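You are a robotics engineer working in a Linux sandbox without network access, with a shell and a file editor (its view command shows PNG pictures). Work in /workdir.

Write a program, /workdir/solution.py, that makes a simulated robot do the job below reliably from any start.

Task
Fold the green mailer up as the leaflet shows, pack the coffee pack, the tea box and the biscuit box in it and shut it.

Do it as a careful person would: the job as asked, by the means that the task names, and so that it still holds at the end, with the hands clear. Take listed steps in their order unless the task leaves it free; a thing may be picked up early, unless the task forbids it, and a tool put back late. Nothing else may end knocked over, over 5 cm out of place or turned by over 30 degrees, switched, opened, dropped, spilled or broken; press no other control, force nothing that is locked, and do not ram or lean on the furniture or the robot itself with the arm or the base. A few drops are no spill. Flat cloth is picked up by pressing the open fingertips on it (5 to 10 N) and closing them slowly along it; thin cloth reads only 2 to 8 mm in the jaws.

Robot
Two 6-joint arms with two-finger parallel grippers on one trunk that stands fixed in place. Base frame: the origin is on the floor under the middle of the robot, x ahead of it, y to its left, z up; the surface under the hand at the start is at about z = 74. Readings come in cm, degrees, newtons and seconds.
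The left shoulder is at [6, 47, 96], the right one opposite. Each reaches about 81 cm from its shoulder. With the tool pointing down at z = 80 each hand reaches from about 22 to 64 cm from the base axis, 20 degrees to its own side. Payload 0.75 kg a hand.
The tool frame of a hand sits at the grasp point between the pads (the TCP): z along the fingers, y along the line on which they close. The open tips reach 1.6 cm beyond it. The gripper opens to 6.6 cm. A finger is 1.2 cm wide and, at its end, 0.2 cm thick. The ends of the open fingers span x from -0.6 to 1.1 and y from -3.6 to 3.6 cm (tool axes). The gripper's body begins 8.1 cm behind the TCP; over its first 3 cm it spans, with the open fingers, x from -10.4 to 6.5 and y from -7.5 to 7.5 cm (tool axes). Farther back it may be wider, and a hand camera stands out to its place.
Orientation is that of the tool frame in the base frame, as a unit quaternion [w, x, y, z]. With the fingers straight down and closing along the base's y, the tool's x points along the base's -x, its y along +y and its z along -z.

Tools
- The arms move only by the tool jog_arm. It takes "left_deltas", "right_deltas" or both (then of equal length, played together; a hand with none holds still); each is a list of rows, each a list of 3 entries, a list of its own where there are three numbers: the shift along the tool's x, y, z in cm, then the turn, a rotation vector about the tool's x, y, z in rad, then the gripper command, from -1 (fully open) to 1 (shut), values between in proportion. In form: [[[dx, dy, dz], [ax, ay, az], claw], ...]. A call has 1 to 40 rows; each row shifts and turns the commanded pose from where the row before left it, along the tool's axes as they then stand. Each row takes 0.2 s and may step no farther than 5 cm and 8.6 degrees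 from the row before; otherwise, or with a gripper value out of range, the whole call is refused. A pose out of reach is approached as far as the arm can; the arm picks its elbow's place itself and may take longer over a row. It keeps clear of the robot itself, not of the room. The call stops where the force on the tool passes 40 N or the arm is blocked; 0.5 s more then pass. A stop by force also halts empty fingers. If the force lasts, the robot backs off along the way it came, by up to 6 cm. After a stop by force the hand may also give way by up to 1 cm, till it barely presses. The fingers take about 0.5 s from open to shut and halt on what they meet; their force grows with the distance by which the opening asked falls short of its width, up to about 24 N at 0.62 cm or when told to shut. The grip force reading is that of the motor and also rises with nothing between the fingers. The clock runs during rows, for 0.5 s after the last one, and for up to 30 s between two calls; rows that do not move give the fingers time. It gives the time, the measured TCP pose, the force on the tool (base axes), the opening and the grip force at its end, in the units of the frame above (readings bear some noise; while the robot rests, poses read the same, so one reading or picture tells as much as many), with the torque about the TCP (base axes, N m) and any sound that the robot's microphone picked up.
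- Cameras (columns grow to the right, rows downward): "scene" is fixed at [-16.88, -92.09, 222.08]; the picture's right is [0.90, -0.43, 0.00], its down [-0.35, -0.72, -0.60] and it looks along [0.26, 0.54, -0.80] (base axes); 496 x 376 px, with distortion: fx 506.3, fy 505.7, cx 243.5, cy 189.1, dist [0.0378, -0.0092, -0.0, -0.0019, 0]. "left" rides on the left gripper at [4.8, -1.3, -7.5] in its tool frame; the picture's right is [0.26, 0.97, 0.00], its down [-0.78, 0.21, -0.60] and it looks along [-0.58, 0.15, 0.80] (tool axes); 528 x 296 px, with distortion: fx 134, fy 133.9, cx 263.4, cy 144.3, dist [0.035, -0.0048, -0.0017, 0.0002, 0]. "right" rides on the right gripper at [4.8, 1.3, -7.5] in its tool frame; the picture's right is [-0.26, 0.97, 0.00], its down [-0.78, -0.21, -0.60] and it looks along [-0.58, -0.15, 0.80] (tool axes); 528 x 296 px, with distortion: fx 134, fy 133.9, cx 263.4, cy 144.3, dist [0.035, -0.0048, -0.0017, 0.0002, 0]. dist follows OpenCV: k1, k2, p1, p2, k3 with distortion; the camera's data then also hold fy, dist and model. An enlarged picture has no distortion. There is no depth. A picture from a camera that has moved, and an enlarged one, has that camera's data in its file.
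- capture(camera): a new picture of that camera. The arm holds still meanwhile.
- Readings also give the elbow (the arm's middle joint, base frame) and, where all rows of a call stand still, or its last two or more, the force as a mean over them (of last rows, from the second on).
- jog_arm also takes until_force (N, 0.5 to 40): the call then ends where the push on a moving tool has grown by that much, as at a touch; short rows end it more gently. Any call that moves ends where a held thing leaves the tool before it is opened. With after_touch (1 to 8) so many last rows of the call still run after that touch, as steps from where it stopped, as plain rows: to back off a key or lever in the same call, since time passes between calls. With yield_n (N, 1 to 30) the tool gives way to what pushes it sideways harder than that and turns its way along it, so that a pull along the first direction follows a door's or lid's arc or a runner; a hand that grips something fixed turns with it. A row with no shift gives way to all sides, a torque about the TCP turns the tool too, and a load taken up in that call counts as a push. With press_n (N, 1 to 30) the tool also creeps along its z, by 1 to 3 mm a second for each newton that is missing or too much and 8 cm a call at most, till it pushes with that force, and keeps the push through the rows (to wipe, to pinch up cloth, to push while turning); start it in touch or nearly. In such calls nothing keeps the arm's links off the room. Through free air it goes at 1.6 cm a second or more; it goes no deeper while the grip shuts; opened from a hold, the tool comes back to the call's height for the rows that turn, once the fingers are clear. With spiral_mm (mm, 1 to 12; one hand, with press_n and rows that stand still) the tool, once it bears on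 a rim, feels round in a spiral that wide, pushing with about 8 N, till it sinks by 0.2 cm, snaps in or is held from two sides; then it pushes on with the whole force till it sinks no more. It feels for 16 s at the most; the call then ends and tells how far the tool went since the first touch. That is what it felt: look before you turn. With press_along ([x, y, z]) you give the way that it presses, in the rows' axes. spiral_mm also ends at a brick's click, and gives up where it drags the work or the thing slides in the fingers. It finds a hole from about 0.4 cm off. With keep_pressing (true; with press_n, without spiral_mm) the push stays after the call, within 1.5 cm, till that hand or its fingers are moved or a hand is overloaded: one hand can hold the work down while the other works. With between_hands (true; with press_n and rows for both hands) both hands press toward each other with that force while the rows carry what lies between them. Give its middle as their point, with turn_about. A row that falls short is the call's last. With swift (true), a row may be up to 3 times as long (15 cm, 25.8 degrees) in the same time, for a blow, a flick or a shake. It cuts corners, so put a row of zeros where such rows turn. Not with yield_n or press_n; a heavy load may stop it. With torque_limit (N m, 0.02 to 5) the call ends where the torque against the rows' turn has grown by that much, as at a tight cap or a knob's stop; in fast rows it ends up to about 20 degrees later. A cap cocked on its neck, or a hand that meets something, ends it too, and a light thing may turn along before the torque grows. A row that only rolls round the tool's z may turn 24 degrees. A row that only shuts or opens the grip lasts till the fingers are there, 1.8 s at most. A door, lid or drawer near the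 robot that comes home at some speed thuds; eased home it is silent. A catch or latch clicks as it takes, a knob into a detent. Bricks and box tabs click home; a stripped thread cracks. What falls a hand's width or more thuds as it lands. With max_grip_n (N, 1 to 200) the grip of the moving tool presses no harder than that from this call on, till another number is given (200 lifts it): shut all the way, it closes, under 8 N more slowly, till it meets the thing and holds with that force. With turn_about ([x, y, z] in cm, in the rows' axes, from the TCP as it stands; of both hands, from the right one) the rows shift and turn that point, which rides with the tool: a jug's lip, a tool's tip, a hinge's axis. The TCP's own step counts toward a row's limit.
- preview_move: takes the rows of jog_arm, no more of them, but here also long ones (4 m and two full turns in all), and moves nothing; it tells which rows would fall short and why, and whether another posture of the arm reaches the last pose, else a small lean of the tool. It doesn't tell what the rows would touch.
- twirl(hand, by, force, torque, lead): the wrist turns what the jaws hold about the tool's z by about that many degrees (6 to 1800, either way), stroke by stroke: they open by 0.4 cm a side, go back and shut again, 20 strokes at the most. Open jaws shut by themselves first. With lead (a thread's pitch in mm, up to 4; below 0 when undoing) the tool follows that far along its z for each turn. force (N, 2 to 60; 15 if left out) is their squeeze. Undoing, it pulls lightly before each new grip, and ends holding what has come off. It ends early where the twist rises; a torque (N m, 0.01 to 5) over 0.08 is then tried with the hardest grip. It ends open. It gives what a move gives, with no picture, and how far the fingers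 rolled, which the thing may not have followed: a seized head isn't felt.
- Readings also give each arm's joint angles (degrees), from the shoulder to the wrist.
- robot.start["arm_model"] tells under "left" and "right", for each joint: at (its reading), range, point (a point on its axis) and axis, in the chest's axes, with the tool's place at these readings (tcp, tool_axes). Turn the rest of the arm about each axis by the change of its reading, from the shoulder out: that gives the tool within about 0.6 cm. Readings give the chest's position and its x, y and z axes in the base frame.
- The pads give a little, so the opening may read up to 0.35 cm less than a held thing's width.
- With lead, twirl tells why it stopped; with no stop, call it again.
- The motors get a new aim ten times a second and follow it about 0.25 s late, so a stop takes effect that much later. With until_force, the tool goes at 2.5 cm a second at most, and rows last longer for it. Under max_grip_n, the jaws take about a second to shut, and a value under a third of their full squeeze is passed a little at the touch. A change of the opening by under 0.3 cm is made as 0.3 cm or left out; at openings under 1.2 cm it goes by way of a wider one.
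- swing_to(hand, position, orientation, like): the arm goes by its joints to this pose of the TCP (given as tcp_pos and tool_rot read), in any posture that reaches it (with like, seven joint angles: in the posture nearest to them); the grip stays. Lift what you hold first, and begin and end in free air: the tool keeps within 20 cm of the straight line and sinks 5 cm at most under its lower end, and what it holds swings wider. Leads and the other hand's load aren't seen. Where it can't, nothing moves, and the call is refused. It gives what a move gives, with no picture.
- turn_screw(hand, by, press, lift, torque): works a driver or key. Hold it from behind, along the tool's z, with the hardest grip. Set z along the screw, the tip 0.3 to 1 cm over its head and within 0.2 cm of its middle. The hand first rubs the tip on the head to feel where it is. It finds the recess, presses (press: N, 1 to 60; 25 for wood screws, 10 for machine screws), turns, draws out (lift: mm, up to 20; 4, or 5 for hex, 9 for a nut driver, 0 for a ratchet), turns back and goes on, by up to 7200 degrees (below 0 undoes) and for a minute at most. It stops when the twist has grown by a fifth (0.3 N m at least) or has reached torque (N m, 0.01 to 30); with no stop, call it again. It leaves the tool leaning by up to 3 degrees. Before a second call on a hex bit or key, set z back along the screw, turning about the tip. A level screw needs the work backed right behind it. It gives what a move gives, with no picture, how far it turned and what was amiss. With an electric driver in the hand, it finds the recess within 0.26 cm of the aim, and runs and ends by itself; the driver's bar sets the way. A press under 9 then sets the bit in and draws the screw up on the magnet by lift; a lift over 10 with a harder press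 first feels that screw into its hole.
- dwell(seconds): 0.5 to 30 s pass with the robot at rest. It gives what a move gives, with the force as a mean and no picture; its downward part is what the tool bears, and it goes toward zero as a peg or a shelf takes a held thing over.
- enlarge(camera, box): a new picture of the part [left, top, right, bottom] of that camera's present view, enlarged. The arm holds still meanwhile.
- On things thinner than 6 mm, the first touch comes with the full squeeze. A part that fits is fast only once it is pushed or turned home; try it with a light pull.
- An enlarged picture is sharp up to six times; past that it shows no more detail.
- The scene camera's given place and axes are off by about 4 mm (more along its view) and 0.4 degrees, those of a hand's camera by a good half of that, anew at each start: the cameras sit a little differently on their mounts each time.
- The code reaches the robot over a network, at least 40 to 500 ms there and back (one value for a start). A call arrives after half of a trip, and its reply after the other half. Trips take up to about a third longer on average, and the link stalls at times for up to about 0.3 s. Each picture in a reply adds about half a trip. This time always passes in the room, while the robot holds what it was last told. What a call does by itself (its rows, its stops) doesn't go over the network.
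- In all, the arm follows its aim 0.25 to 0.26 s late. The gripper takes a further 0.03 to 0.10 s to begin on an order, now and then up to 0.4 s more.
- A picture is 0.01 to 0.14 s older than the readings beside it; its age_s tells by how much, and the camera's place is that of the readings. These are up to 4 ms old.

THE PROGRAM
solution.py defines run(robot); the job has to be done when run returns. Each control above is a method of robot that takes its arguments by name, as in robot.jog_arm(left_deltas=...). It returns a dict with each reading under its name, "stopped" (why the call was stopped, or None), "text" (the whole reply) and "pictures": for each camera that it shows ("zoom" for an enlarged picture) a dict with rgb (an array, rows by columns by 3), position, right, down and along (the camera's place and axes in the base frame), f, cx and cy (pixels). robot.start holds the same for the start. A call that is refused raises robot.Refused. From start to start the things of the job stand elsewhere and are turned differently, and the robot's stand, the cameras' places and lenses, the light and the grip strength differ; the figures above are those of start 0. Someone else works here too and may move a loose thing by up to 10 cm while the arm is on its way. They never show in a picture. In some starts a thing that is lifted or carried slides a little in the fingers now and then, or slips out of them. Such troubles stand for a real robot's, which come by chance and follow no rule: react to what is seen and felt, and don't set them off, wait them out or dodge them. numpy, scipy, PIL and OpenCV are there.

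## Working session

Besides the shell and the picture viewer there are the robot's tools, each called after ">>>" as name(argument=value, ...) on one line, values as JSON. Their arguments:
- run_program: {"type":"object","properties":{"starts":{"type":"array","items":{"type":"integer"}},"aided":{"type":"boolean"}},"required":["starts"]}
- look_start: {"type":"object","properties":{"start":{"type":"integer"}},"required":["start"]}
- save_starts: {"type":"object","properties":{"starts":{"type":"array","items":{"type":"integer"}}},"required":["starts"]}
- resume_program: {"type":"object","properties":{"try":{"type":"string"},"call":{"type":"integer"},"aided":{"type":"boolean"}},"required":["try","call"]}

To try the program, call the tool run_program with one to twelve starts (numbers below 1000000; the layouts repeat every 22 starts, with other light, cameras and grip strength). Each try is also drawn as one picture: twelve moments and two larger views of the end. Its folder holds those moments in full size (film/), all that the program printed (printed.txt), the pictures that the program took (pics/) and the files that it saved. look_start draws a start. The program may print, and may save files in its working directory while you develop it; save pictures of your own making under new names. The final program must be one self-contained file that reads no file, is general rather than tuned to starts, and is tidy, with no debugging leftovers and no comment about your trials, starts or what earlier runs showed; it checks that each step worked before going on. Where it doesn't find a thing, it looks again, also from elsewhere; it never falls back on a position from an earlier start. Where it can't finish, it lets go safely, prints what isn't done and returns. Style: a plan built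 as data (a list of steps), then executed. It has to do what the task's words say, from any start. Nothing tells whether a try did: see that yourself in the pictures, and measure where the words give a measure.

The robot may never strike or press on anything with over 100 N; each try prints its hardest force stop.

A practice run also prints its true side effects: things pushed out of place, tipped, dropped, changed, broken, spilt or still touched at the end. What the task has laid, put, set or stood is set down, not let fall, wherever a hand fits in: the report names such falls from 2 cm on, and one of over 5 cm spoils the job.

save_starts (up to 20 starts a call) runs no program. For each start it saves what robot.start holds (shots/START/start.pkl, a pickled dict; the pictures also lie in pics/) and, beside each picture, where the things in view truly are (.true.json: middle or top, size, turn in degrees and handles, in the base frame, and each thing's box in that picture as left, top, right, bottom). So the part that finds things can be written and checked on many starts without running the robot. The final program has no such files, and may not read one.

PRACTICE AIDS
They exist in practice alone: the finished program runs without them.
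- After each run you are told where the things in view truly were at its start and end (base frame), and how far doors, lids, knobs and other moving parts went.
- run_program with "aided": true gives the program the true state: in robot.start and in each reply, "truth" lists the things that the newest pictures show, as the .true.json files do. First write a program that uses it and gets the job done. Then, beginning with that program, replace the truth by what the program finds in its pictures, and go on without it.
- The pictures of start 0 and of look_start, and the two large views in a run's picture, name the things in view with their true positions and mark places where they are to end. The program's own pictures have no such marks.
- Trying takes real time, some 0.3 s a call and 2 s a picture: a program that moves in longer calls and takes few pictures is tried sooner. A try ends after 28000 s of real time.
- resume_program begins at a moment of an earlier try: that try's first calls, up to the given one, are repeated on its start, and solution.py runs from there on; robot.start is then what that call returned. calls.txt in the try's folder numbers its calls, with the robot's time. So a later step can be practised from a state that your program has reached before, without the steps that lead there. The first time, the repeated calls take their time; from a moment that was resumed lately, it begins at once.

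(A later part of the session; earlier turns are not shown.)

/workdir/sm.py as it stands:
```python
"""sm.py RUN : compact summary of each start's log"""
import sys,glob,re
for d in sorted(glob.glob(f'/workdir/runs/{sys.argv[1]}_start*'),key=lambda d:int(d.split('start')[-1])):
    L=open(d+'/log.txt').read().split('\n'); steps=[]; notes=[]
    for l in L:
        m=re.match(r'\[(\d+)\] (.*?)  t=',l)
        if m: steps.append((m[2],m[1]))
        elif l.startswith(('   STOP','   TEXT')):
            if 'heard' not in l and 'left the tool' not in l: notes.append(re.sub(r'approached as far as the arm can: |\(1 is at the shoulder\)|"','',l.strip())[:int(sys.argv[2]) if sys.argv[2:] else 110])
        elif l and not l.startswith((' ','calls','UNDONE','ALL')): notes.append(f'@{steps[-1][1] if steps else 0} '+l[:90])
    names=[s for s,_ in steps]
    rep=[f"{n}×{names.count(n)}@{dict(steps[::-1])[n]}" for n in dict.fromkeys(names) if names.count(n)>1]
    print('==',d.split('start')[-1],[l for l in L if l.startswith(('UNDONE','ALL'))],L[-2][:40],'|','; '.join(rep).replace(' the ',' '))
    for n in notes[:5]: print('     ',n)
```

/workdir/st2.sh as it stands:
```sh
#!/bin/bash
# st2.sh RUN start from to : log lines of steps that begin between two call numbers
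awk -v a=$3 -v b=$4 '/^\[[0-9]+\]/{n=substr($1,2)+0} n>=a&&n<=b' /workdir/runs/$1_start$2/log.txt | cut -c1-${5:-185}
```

>>> run_program(starts=[9,10,11,12,13,14,15,16], aided=true)

```text
start 9: the program ran to its end; ended at 1129 s after 532 calls; force stops 0; side effects: none; picture: runs/081_start9/film.png
truly, at the start (base frame, cm): green mailer middle [32.1, 9.2, 74.1], turned -117.0 degrees; coffee pack middle [30.6, 45.2, 75.6], turned 71.0 degrees; green mailer inside top [32.4, 9.0, 74.3], turned -117.0 degrees; tea box middle [50.5, 34.3, 75.5], turned -74.0 degrees; biscuit box middle [43.6, -33.0, 75.3], turned 13.0 degrees; green mailer right outer wall middle [26.0, -2.9, 74.1], turned to 0.0 degrees (shut 90.0, open 0.0); green mailer right wall top middle [24.5, -6.0, 74.1], turned to 0.0 degrees (shut 90.0, open 0.0); green mailer right back ear middle [34.6, -6.3, 74.1], turned to 0.0 degrees (shut 90.0, open 0.0); green mailer right inner wall middle [22.9, -9.1, 74.1], turned to 0.0 degrees (shut 90.0, open 0.0); green mailer right front ear middle [18.2, 1.9, 74.1], turned to -0.0 degrees (shut 90.0, open 0.0); green mailer back wall middle [40.4, 5.0, 74.1], turned to -0.0 degrees (shut 90.0, open 0.0); green mailer front wall middle [23.8, 13.3, 74.1], turned to 0.0 degrees (shut 90.0, open 0.0); green mailer left inner wall middle [41.2, 27.4, 74.1], turned to 0.0 degrees (shut 90.0, open 0.0); green mailer left wall top middle [39.7, 24.3, 74.1], turned to 0.0 degrees (shut 90.0, open 0.0); green mailer right lid wing middle [43.5, -9.5, 74.1], turned to 0.0 degrees (shut 90.0, open 0.0); green mailer left outer wall middle [38.1, 21.2, 74.1], turned to 0.0 degrees (shut 90.0, open 0.0)
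truly, at the end (base frame, cm): green mailer middle [39.4, 0.8, 74.1], turned -89.0 degrees; coffee pack middle [30.6, 45.2, 75.6], turned 71.0 degrees; green mailer inside top [39.8, 0.8, 74.3], turned -89.0 degrees; tea box middle [49.8, 39.1, 75.5], turned -90.0 degrees; biscuit box middle [44.1, -39.0, 75.3], turned -90.0 degrees; green mailer left lid wing middle [48.2, 12.5, 85.9], turned to 0.8 degrees (shut 90.0, open 0.0); green mailer left wall top middle [39.3, 10.8, 80.5], turned to 89.6 degrees (shut 90.0, open 0.0); green mailer right lid wing middle [47.9, -10.5, 86.2], turned to 17.8 degrees (shut 90.0, open 0.0)
truly, parts that move: green mailer right outer wall turns from 90 (shut) to 0 (open) degrees: 0 at the start, 0 to 90.4 on the way, 89.6 at the end; green mailer right wall top turns from 90 (shut) to 0 (open) degrees: 0 at the start, -0.4 to 99.3 on the way, 92 at the end; green mailer right back ear turns from 90 (shut) to 0 (open) degrees: 0 at the start, -59.7 to 146.3 on the way, 89.5 at the end; green mailer right inner wall turns from 90 (shut) to 0 (open) degrees: 0 at the start, 0 to 104.3 on the way, 87.4 at the end; green mailer right front ear turns from 90 (shut) to 0 (open) degrees: -0 at the start, -0 to 154.3 on the way, 89.5 at the end; green mailer back wall turns from 90 (shut) to 0 (open) degrees: -0 at the start, -0.5 to 156.3 on the way, 89.3 at the end; green mailer front wall turns from 90 (shut) to 0 (open) degrees: 0 at the start, 0 to 127.8 on the way, 89.6 at the end; green mailer left inner wall turns from 90 (shut) to 0 (open) degrees: 0 at the start, 0 to 109.3 on the way, 89.8 at the end

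start 10: the program ran to its end; ended at 1604 s after 643 calls; force stops 0; side effects: none; picture: runs/081_start10/film.png
truly, at the start (base frame, cm): green mailer middle [29.0, -3.1, 74.1], turned -58.0 degrees; coffee pack middle [51.9, 28.5, 75.6], turned -131.0 degrees; green mailer inside top [29.3, -2.9, 74.3], turned -58.0 degrees; tea box middle [31.9, 34.9, 75.5], turned 66.0 degrees; biscuit box middle [34.1, -31.9, 75.3], turned 34.0 degrees; green mailer left lid wing middle [38.7, 16.5, 74.1], turned to 0.0 degrees (shut 90.0, open 0.0); green mailer left back ear middle [30.1, 12.6, 74.1], turned to 0.0 degrees (shut 90.0, open 0.0); green mailer lid middle [44.7, 6.6, 74.1], turned to -0.0 degrees (shut 90.0, open 0.0); green mailer back wall middle [36.9, 1.8, 74.1], turned to -0.0 degrees (shut 90.0, open 0.0); green mailer tuck flap middle [52.2, 11.2, 74.1], turned to -0.0 degrees (shut 90.0, open 0.0); green mailer right outer wall middle [36.1, -14.6, 74.1], turned to 0.0 degrees (shut 90.0, open 0.0); green mailer right wall top middle [37.9, -17.6, 74.1], turned to 0.0 degrees (shut 90.0, open 0.0); green mailer right front ear middle [27.9, -18.8, 74.1], turned to -0.0 degrees (shut 90.0, open 0.0); green mailer left outer wall middle [21.9, 8.4, 74.1], turned to 0.0 degrees (shut 90.0, open 0.0); green mailer right inner wall middle [39.7, -20.5, 74.1], turned to 0.0 degrees (shut 90.0, open 0.0); green mailer right back ear middle [43.5, -9.1, 74.1], turned to 0.0 degrees (shut 90.0, open 0.0)
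truly, at the end (base frame, cm): green mailer right wall top middle [36.0, -12.1, 80.4], turned to 93.5 degrees (shut 90.0, open 0.0); green mailer right front ear middle [32.6, -11.8, 77.2], turned to 89.5 degrees (shut 90.0, open 0.0); green mailer right outer wall middle [36.0, -12.4, 77.3], turned to 89.6 degrees (shut 90.0, open 0.0); green mailer right lid wing middle [36.1, -11.3, 77.9], turned to 88.9 degrees (shut 90.0, open 0.0); green mailer right inner wall middle [36.1, -11.7, 77.3], turned to 86.0 degrees (shut 90.0, open 0.0)
truly, parts that move: green mailer left lid wing turns from 90 (shut) to 0 (open) degrees: 0 at the start, -15.6 to 91.8 on the way, 88.9 at the end; green mailer left back ear turns from 90 (shut) to 0 (open) degrees: 0 at the start, -65.9 to 151.7 on the way, 89.6 at the end; green mailer lid turns from 90 (shut) to 0 (open) degrees: -0 at the start, -50.2 to 91 on the way, 91 at the end; green mailer back wall turns from 90 (shut) to 0 (open) degrees: -0 at the start, -0.7 to 159 on the way, 91.2 at the end; green mailer tuck flap turns from 90 (shut) to 0 (open) degrees: -0 at the start, -0.4 to 109.3 on the way, 88.6 at the end; green mailer right outer wall turns from 90 (shut) to 0 (open) degrees: 0 at the start, 0 to 90.4 on the way, 89.6 at the end; green mailer right wall top turns from 90 (shut) to 0 (open) degrees: 0 at the start, -0.4 to 99.4 on the way, 93.5 at the end; green mailer right front ear turns from 90 (shut) to 0 (open) degrees: -0 at the start, -0 to 150.4 on the way, 89.5 at the end

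start 11: the program ran to its end; ended at 1693 s after 686 calls; force stops 0; side effects: none; picture: runs/081_start11/film.png
truly, at the start (base frame, cm): green mailer middle [31.4, 1.1, 74.1], turned -102.0 degrees; coffee pack middle [29.2, 32.3, 75.6], turned -63.0 degrees; green mailer inside top [31.8, 1.1, 74.3], turned -102.0 degrees; tea box middle [51.2, 23.2, 75.5], turned 84.0 degrees; biscuit box middle [38.4, -30.5, 75.3], turned -126.0 degrees; green mailer left inner wall middle [35.5, 21.1, 74.1], turned to 0.0 degrees (shut 90.0, open 0.0); green mailer left wall top middle [34.8, 17.8, 74.1], turned to 0.0 degrees (shut 90.0, open 0.0); green mailer right back ear middle [37.8, -13.2, 74.1], turned to 0.0 degrees (shut 90.0, open 0.0); green mailer right outer wall middle [28.7, -12.1, 74.1], turned to 0.0 degrees (shut 90.0, open 0.0); green mailer right wall top middle [28.0, -15.5, 74.1], turned to 0.0 degrees (shut 90.0, open 0.0); green mailer right inner wall middle [27.3, -18.8, 74.1], turned to 0.0 degrees (shut 90.0, open 0.0); green mailer left back ear middle [43.0, 11.8, 74.1], turned to 0.0 degrees (shut 90.0, open 0.0); green mailer left outer wall middle [34.1, 14.4, 74.1], turned to 0.0 degrees (shut 90.0, open 0.0); green mailer back wall middle [40.5, -0.7, 74.1], turned to -0.0 degrees (shut 90.0, open 0.0); green mailer right lid wing middle [47.2, -13.9, 74.1], turned to 0.0 degrees (shut 90.0, open 0.0); green mailer right front ear middle [19.9, -9.5, 74.1], turned to -0.0 degrees (shut 90.0, open 0.0)
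truly, at the end (base frame, cm): green mailer right wall top middle [35.5, -12.9, 80.4], turned to 94.8 degrees (shut 90.0, open 0.0); green mailer right outer wall middle [35.5, -13.3, 77.3], turned to 89.6 degrees (shut 90.0, open 0.0); green mailer right lid wing middle [35.7, -12.2, 77.9], turned to 89.0 degrees (shut 90.0, open 0.0); green mailer right inner wall middle [35.6, -12.6, 77.3], turned to 84.6 degrees (shut 90.0, open 0.0)
truly, parts that move: green mailer left inner wall turns from 90 (shut) to 0 (open) degrees: 0 at the start, 0 to 109 on the way, 85.3 at the end; green mailer left wall top turns from 90 (shut) to 0 (open) degrees: 0 at the start, -0.5 to 98.7 on the way, 94.2 at the end; green mailer right back ear turns from 90 (shut) to 0 (open) degrees: 0 at the start, -59.2 to 148.3 on the way, 89.6 at the end; green mailer right outer wall turns from 90 (shut) to 0 (open) degrees: 0 at the start, 0 to 90.4 on the way, 89.6 at the end; green mailer right wall top turns from 90 (shut) to 0 (open) degrees: 0 at the start, -0.4 to 99.3 on the way, 94.8 at the end; green mailer right inner wall turns from 90 (shut) to 0 (open) degrees: 0 at the start, 0 to 109.3 on the way, 84.6 at the end; green mailer left back ear turns from 90 (shut) to 0 (open) degrees: 0 at the start, -55.7 to 152.2 on the way, 89.5 at the end; green mailer left outer wall turns from 90 (shut) to 0 (open) degrees: 0 at the start, -0.1 to 90.5 on the way, 89.6 at the end

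start 12: the program ran to its end; ended at 1527 s after 655 calls; force stops 0; side effects: none; picture: runs/081_start12/film.png
truly, at the start (base frame, cm): green mailer middle [29.2, 3.6, 74.1], turned -110.0 degrees; coffee pack middle [31.8, 43.9, 75.6], turned 153.0 degrees; green mailer inside top [29.5, 3.4, 74.3], turned -110.0 degrees; tea box middle [24.5, 32.8, 75.5], turned -99.0 degrees; biscuit box middle [28.6, -31.0, 75.3], turned -78.0 degrees; green mailer right outer wall middle [24.6, -9.1, 74.1], turned to 0.0 degrees (shut 90.0, open 0.0); green mailer right back ear middle [33.5, -11.5, 74.1], turned to 0.0 degrees (shut 90.0, open 0.0); green mailer right wall top middle [23.4, -12.4, 74.1], turned to 0.0 degrees (shut 90.0, open 0.0); green mailer back wall middle [37.9, 0.4, 74.1], turned to -0.0 degrees (shut 90.0, open 0.0); green mailer right inner wall middle [22.2, -15.6, 74.1], turned to 0.0 degrees (shut 90.0, open 0.0); green mailer right front ear middle [16.2, -5.3, 74.1], turned to -0.0 degrees (shut 90.0, open 0.0); green mailer left inner wall middle [36.1, 22.8, 74.1], turned to 0.0 degrees (shut 90.0, open 0.0); green mailer front wall middle [20.4, 6.7, 74.1], turned to 0.0 degrees (shut 90.0, open 0.0); green mailer right lid wing middle [42.7, -13.6, 74.1], turned to 0.0 degrees (shut 90.0, open 0.0); green mailer lid middle [46.5, -2.7, 74.1], turned to -0.0 degrees (shut 90.0, open 0.0); green mailer left wall top middle [34.9, 19.5, 74.1], turned to 0.0 degrees (shut 90.0, open 0.0)
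truly, at the end (base frame, cm): green mailer right wall top middle [35.7, -12.3, 80.4], turned to 93.7 degrees (shut 90.0, open 0.0); green mailer right outer wall middle [35.7, -12.6, 77.3], turned to 89.6 degrees (shut 90.0, open 0.0); green mailer right lid wing middle [35.8, -11.5, 77.9], turned to 89.0 degrees (shut 90.0, open 0.0); green mailer right inner wall middle [35.7, -11.9, 77.3], turned to 85.7 degrees (shut 90.0, open 0.0)
truly, parts that move: green mailer right outer wall turns from 90 (shut) to 0 (open) degrees: 0 at the start, 0 to 90.4 on the way, 89.6 at the end; green mailer right back ear turns from 90 (shut) to 0 (open) degrees: 0 at the start, -72.7 to 146.3 on the way, 89.6 at the end; green mailer right wall top turns from 90 (shut) to 0 (open) degrees: 0 at the start, -0.3 to 99.9 on the way, 93.7 at the end; green mailer back wall turns from 90 (shut) to 0 (open) degrees: -0 at the start, -0.6 to 160.5 on the way, 91.2 at the end; green mailer right inner wall turns from 90 (shut) to 0 (open) degrees: 0 at the start, 0 to 109.6 on the way, 85.7 at the end; green mailer right front ear turns from 90 (shut) to 0 (open) degrees: -0 at the start, -0 to 153.3 on the way, 89.5 at the end; green mailer left inner wall turns from 90 (shut) to 0 (open) degrees: 0 at the start, 0 to 109 on the way, 85.3 at the end; green mailer front wall turns from 90 (shut) to 0 (open) degrees: 0 at the start, 0 to 128.8 on the way, 89.2 at the end

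start 13: the program ran to its end; ended at 1725 s after 681 calls; force stops 0; side effects: none; picture: runs/081_start13/film.png
truly, at the start (base frame, cm): green mailer middle [26.7, 2.2, 74.1], turned -96.0 degrees; coffee pack middle [22.6, 34.0, 75.6], turned -172.0 degrees; green mailer inside top [27.1, 2.1, 74.3], turned -96.0 degrees; tea box middle [56.1, 26.0, 75.5], turned -170.0 degrees; biscuit box middle [35.8, -34.2, 75.3], turned 124.0 degrees; green mailer right back ear middle [34.6, -11.4, 74.1], turned to 0.0 degrees (shut 90.0, open 0.0); green mailer back wall middle [36.0, 1.3, 74.1], turned to -0.0 degrees (shut 90.0, open 0.0); green mailer right lid wing middle [44.0, -11.1, 74.1], turned to 0.0 degrees (shut 90.0, open 0.0); green mailer right outer wall middle [25.4, -11.3, 74.1], turned to 0.0 degrees (shut 90.0, open 0.0); green mailer lid middle [45.1, 0.4, 74.1], turned to -0.0 degrees (shut 90.0, open 0.0); green mailer right wall top middle [25.1, -14.7, 74.1], turned to 0.0 degrees (shut 90.0, open 0.0); green mailer right inner wall middle [24.7, -18.2, 74.1], turned to 0.0 degrees (shut 90.0, open 0.0); green mailer tuck flap middle [53.8, -0.5, 74.1], turned to -0.0 degrees (shut 90.0, open 0.0); green mailer front wall middle [17.5, 3.1, 74.1], turned to 0.0 degrees (shut 90.0, open 0.0); green mailer left back ear middle [37.0, 14.0, 74.1], turned to 0.0 degrees (shut 90.0, open 0.0); green mailer left lid wing middle [46.3, 11.9, 74.1], turned to 0.0 degrees (shut 90.0, open 0.0)
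truly, at the end (base frame, cm): green mailer right wall top middle [35.5, -12.3, 80.4], turned to 94.8 degrees (shut 90.0, open 0.0); green mailer right outer wall middle [35.5, -12.7, 77.3], turned to 89.6 degrees (shut 90.0, open 0.0); green mailer right lid wing middle [35.7, -11.6, 77.9], turned to 89.0 degrees (shut 90.0, open 0.0); green mailer right inner wall middle [35.6, -12.0, 77.3], turned to 84.6 degrees (shut 90.0, open 0.0)
truly, parts that move: green mailer right back ear turns from 90 (shut) to 0 (open) degrees: 0 at the start, -74.1 to 148 on the way, 89.6 at the end; green mailer back wall turns from 90 (shut) to 0 (open) degrees: -0 at the start, -0.6 to 160.9 on the way, 91.2 at the end; green mailer right lid wing turns from 90 (shut) to 0 (open) degrees: 0 at the start, -7.8 to 92.7 on the way, 89 at the end; green mailer right outer wall turns from 90 (shut) to 0 (open) degrees: 0 at the start, 0 to 90.4 on the way, 89.6 at the end; green mailer lid turns from 90 (shut) to 0 (open) degrees: -0 at the start, -51.3 to 91 on the way, 91 at the end; green mailer right wall top turns from 90 (shut) to 0 (open) degrees: 0 at the start, -0.4 to 99.4 on the way, 94.8 at the end; green mailer right inner wall turns from 90 (shut) to 0 (open) degrees: 0 at the start, 0 to 104.3 on the way, 84.6 at the end; green mailer tuck flap turns from 90 (shut) to 0 (open) degrees: -0 at the start, -1.1 to 110.3 on the way, 88.6 at the end

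start 14: the program ran to its end; ended at 1651 s after 634 calls; force stops 0; side effects: none; picture: runs/081_start14/film.png
truly, at the start (base frame, cm): green mailer middle [23.4, 2.0, 74.1], turned -87.0 degrees; coffee pack middle [27.8, 34.9, 75.6], turned -55.0 degrees; green mailer inside top [23.8, 2.0, 74.3], turned -87.0 degrees; tea box middle [50.0, 24.1, 75.5], turned -42.0 degrees; biscuit box middle [35.2, -31.9, 75.3], turned -60.0 degrees; green mailer left back ear middle [31.8, 15.3, 74.1], turned to 0.0 degrees (shut 90.0, open 0.0); green mailer left lid wing middle [41.2, 14.6, 74.1], turned to 0.0 degrees (shut 90.0, open 0.0); green mailer left inner wall middle [22.2, 22.4, 74.1], turned to 0.0 degrees (shut 90.0, open 0.0); green mailer left wall top middle [22.4, 19.0, 74.1], turned to 0.0 degrees (shut 90.0, open 0.0); green mailer left outer wall middle [22.6, 15.5, 74.1], turned to 0.0 degrees (shut 90.0, open 0.0); green mailer right outer wall middle [24.2, -11.5, 74.1], turned to 0.0 degrees (shut 90.0, open 0.0); green mailer right back ear middle [33.3, -10.2, 74.1], turned to 0.0 degrees (shut 90.0, open 0.0); green mailer back wall middle [32.7, 2.6, 74.1], turned to -0.0 degrees (shut 90.0, open 0.0); green mailer lid middle [41.8, 3.1, 74.1], turned to -0.0 degrees (shut 90.0, open 0.0); green mailer right wall top middle [24.4, -15.0, 74.1], turned to 0.0 degrees (shut 90.0, open 0.0); green mailer right inner wall middle [24.6, -18.4, 74.1], turned to 0.0 degrees (shut 90.0, open 0.0)
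truly, at the end (base frame, cm): green mailer right wall top middle [36.8, -13.3, 80.4], turned to 94.8 degrees (shut 90.0, open 0.0); green mailer right outer wall middle [36.8, -13.6, 77.3], turned to 89.6 degrees (shut 90.0, open 0.0); green mailer right lid wing middle [36.9, -12.5, 77.9], turned to 89.0 degrees (shut 90.0, open 0.0); green mailer right inner wall middle [36.8, -12.9, 77.3], turned to 84.6 degrees (shut 90.0, open 0.0)
truly, parts that move: green mailer left back ear turns from 90 (shut) to 0 (open) degrees: 0 at the start, -75.6 to 151.6 on the way, 89.6 at the end; green mailer left lid wing turns from 90 (shut) to 0 (open) degrees: 0 at the start, -17.2 to 90.5 on the way, 88.8 at the end; green mailer left inner wall turns from 90 (shut) to 0 (open) degrees: 0 at the start, 0 to 109.3 on the way, 86.1 at the end; green mailer left wall top turns from 90 (shut) to 0 (open) degrees: 0 at the start, -0.6 to 98.7 on the way, 93.4 at the end; green mailer left outer wall turns from 90 (shut) to 0 (open) degrees: 0 at the start, -0.1 to 90.4 on the way, 89.6 at the end; green mailer right outer wall turns from 90 (shut) to 0 (open) degrees: 0 at the start, 0 to 90.4 on the way, 89.6 at the end; green mailer right back ear turns from 90 (shut) to 0 (open) degrees: 0 at the start, -75.6 to 145.5 on the way, 89.6 at the end; green mailer back wall turns from 90 (shut) to 0 (open) degrees: -0 at the start, -0.7 to 161.4 on the way, 91.2 at the end

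start 15: the program ran to its end; ended at 1749 s after 660 calls; force stops 0; side effects: none; picture: runs/081_start15/film.png
truly, at the start (base frame, cm): green mailer middle [29.6, 1.2, 74.1], turned -89.0 degrees; coffee pack middle [29.1, 33.3, 75.6], turned 150.0 degrees; green mailer inside top [30.0, 1.2, 74.3], turned -89.0 degrees; tea box middle [43.7, 31.6, 75.5], turned -93.0 degrees; biscuit box middle [41.7, -30.3, 75.3], turned -145.0 degrees; green mailer left inner wall middle [29.4, 21.6, 74.1], turned to 0.0 degrees (shut 90.0, open 0.0); green mailer left wall top middle [29.4, 18.2, 74.1], turned to 0.0 degrees (shut 90.0, open 0.0); green mailer left back ear middle [38.6, 14.1, 74.1], turned to 0.0 degrees (shut 90.0, open 0.0); green mailer left outer wall middle [29.4, 14.7, 74.1], turned to 0.0 degrees (shut 90.0, open 0.0); green mailer right outer wall middle [29.7, -12.3, 74.1], turned to 0.0 degrees (shut 90.0, open 0.0); green mailer front wall middle [20.3, 1.1, 74.1], turned to 0.0 degrees (shut 90.0, open 0.0); green mailer right front ear middle [20.5, -11.6, 74.1], turned to -0.0 degrees (shut 90.0, open 0.0); green mailer right wall top middle [29.7, -15.8, 74.1], turned to 0.0 degrees (shut 90.0, open 0.0); green mailer back wall middle [38.9, 1.3, 74.1], turned to -0.0 degrees (shut 90.0, open 0.0); green mailer right back ear middle [38.9, -11.4, 74.1], turned to 0.0 degrees (shut 90.0, open 0.0); green mailer left lid wing middle [48.0, 13.0, 74.1], turned to 0.0 degrees (shut 90.0, open 0.0)
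truly, at the end (base frame, cm): green mailer right wall top middle [35.3, -13.1, 80.4], turned to 94.5 degrees (shut 90.0, open 0.0); green mailer right outer wall middle [35.3, -13.4, 77.3], turned to 89.6 degrees (shut 90.0, open 0.0); green mailer right lid wing middle [35.4, -12.3, 77.9], turned to 89.0 degrees (shut 90.0, open 0.0); green mailer right inner wall middle [35.4, -12.7, 77.3], turned to 84.9 degrees (shut 90.0, open 0.0)
truly, parts that move: green mailer left inner wall turns from 90 (shut) to 0 (open) degrees: 0 at the start, 0 to 109.7 on the way, 85.6 at the end; green mailer left wall top turns from 90 (shut) to 0 (open) degrees: 0 at the start, -0.6 to 97.9 on the way, 93.8 at the end; green mailer left back ear turns from 90 (shut) to 0 (open) degrees: 0 at the start, -75.4 to 149.5 on the way, 89.5 at the end; green mailer left outer wall turns from 90 (shut) to 0 (open) degrees: 0 at the start, -0.1 to 90.4 on the way, 89.6 at the end; green mailer right outer wall turns from 90 (shut) to 0 (open) degrees: 0 at the start, 0 to 90.4 on the way, 89.6 at the end; green mailer front wall turns from 90 (shut) to 0 (open) degrees: 0 at the start, 0 to 130.1 on the way, 89.2 at the end; green mailer right front ear turns from 90 (shut) to 0 (open) degrees: -0 at the start, -0 to 153.5 on the way, 89.5 at the end; green mailer right wall top turns from 90 (shut) to 0 (open) degrees: 0 at the start, -0.4 to 99.3 on the way, 94.5 at the end

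start 16: the program ran to its end; ended at 1591 s after 629 calls; force stops 0; side effects: none; picture: runs/081_start16/film.png
truly, at the start (base frame, cm): green mailer middle [34.0, 9.1, 74.1], turned -82.0 degrees; coffee pack middle [54.4, 32.6, 75.6], turned -35.0 degrees; green mailer inside top [34.4, 9.2, 74.3], turned -82.0 degrees; tea box middle [37.3, 47.6, 75.5], turned -147.0 degrees; biscuit box middle [49.1, -30.5, 75.3], turned 145.0 degrees; green mailer right front ear middle [26.8, -4.8, 74.1], turned to -0.0 degrees (shut 90.0, open 0.0); green mailer right outer wall middle [36.0, -4.2, 74.1], turned to 0.0 degrees (shut 90.0, open 0.0); green mailer front wall middle [24.9, 7.8, 74.1], turned to 0.0 degrees (shut 90.0, open 0.0); green mailer right wall top middle [36.5, -7.7, 74.1], turned to 0.0 degrees (shut 90.0, open 0.0); green mailer right inner wall middle [37.0, -11.1, 74.1], turned to 0.0 degrees (shut 90.0, open 0.0); green mailer left back ear middle [41.3, 23.0, 74.1], turned to 0.0 degrees (shut 90.0, open 0.0); green mailer left inner wall middle [31.1, 29.3, 74.1], turned to 0.0 degrees (shut 90.0, open 0.0); green mailer left lid wing middle [50.7, 23.2, 74.1], turned to 0.0 degrees (shut 90.0, open 0.0); green mailer right back ear middle [45.0, -2.2, 74.1], turned to 0.0 degrees (shut 90.0, open 0.0); green mailer left wall top middle [31.6, 25.9, 74.1], turned to 0.0 degrees (shut 90.0, open 0.0); green mailer left outer wall middle [32.1, 22.5, 74.1], turned to 0.0 degrees (shut 90.0, open 0.0)
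truly, at the end (base frame, cm): green mailer right wall top middle [35.1, -12.7, 80.4], turned to 94.8 degrees (shut 90.0, open 0.0); green mailer right outer wall middle [35.1, -13.1, 77.3], turned to 89.6 degrees (shut 90.0, open 0.0); green mailer right lid wing middle [35.2, -12.0, 77.9], turned to 89.0 degrees (shut 90.0, open 0.0); green mailer right inner wall middle [35.2, -12.4, 77.3], turned to 84.6 degrees (shut 90.0, open 0.0)
truly, parts that move: green mailer right front ear turns from 90 (shut) to 0 (open) degrees: -0 at the start, -0 to 155.2 on the way, 89.5 at the end; green mailer right outer wall turns from 90 (shut) to 0 (open) degrees: 0 at the start, 0 to 90.4 on the way, 89.6 at the end; green mailer front wall turns from 90 (shut) to 0 (open) degrees: 0 at the start, 0 to 125.9 on the way, 89.2 at the end; green mailer right wall top turns from 90 (shut) to 0 (open) degrees: 0 at the start, -0.4 to 99.6 on the way, 94.8 at the end; green mailer right inner wall turns from 90 (shut) to 0 (open) degrees: 0 at the start, 0 to 107.6 on the way, 84.6 at the end; green mailer left back ear turns from 90 (shut) to 0 (open) degrees: 0 at the start, -55.6 to 150.7 on the way, 89.6 at the end; green mailer left inner wall turns from 90 (shut) to 0 (open) degrees: 0 at the start, 0 to 110.8 on the way, 85.8 at the end; green mailer left lid wing turns from 90 (shut) to 0 (open) degrees: 0 at the start, -15.4 to 91.7 on the way, 88.9 at the end
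```

```bash
cd /workdir; python3 sm.py 081 90; ./st2.sh 081 9 430 600 150 | tail -24
```

```text
== 9 ['UNDONE pack the coffee pack'] calls 532 pics 187 real 1211 cpu 174 | pack coffee pack×4@395
      @395 pack the coffee pack: the coffee pack keeps moving
      @427 pack the coffee pack: the coffee pack keeps moving
      @459 pack the coffee pack: the coffee pack keeps moving
      @493 pack the coffee pack: the coffee pack keeps moving
== 10 ['ALL DONE'] calls 643 pics 188 real 1588 cpu 201 | 
== 11 ['ALL DONE'] calls 686 pics 205 real 1691 cpu 210 | lift right wing×2@119; leave room for a wing beside tea box×2@522
      TEXT 166 [left hand out of reach, row 10 (row 10: the arm would meet the robots body; shor
      TEXT 458 [left hand out of reach, row 1 (row 1: the arm cant take that pose from this post
== 12 ['ALL DONE'] calls 655 pics 194 real 1554 cpu 206 | leave room for a wing beside coffee pack×2@508
== 13 ['ALL DONE'] calls 681 pics 203 real 1719 cpu 209 | set coffee pack aside×2@89; lay blank straight×3@127
      @89 set the coffee pack aside: the coffee pack is not in the jaws
== 14 ['ALL DONE'] calls 634 pics 181 real 1626 cpu 199 | 
== 15 ['ALL DONE'] calls 660 pics 195 real 1710 cpu 205 | lay blank straight×2@109
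== 16 ['ALL DONE'] calls 629 pics 183 real 1630 cpu 198 | lift right wing×2@103
      TEXT 573 [right hand out of reach, row 12 (row 12: the arm cant take that pose from this p
[459] pack the coffee pack  t=1022
   good #462 cof 1 None None  
   good #466 cof 3 [ 30.6  45.4 161. ] 0.94 err [-0.02  0.26 -0.51] 
   good #470 cof 2 [ 30.3  45.1 161. ] 0.73 err [-0.32 -0.04 -0.51] 
   good #472 cof 1 [27.6 48.6 99.5] 0.67 err [ -2.97   3.51 -62.01] 
   good #474 cof 1 [ 34.2  52.6 179.5] 0.79 err [ 3.53  7.51 17.99] 
   good #476 cof 1 [ 30.6  45.3 161.6] 0.99 err [-0.02  0.15  0.09] 
   good #480 cof 2 [ 30.1  45.2 161.6] 0.73 err [-0.56  0.09  0.09] 
   good #482 cof 1 [ 28.9  50.8 179.7] 0.68 err [-1.75  5.64 18.19] 
pack the coffee pack: the coffee pack keeps moving
   look #493 [39.5  0.9  0.9]  err [ 0.06  0.11 -0.57] [0.99, 0.98, 0.98, 0.98, 0.99] 
[493] pack the coffee pack  t=1071
   good #496 cof 1 None None  
   good #500 cof 3 [ 30.6  45.4 161.9] 0.95 err [-0.02  0.26  0.39] 
   good #504 cof 2 [ 30.2  45.2 161.9] 0.74 err [-0.38  0.05  0.39] 
   good #506 cof 1 [ 28.9  50.7 176.7] 0.68 err [-1.69  5.6  15.19] 
   good #508 cof 1 None None  
   good #512 cof 3 [ 30.6  45.4 161. ] 0.95 err [-0.02  0.26 -0.51] 
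   good #516 cof 2 [ 30.2  45.2 160.4] 0.74 err [-0.47  0.02 -1.11] 
   good #518 cof 1 [ 29.   50.7 178.5] 0.69 err [-1.62  5.57 16.99] 
pack the coffee pack: the coffee pack keeps moving
   look #529 [39.5  0.9  0.9]  err [ 0.07  0.11 -0.59] [0.99, 0.98, 0.98, 0.98, 0.99] 
UNDONE pack the coffee pack
calls 532 pics 187 real 1211 cpu 174
```

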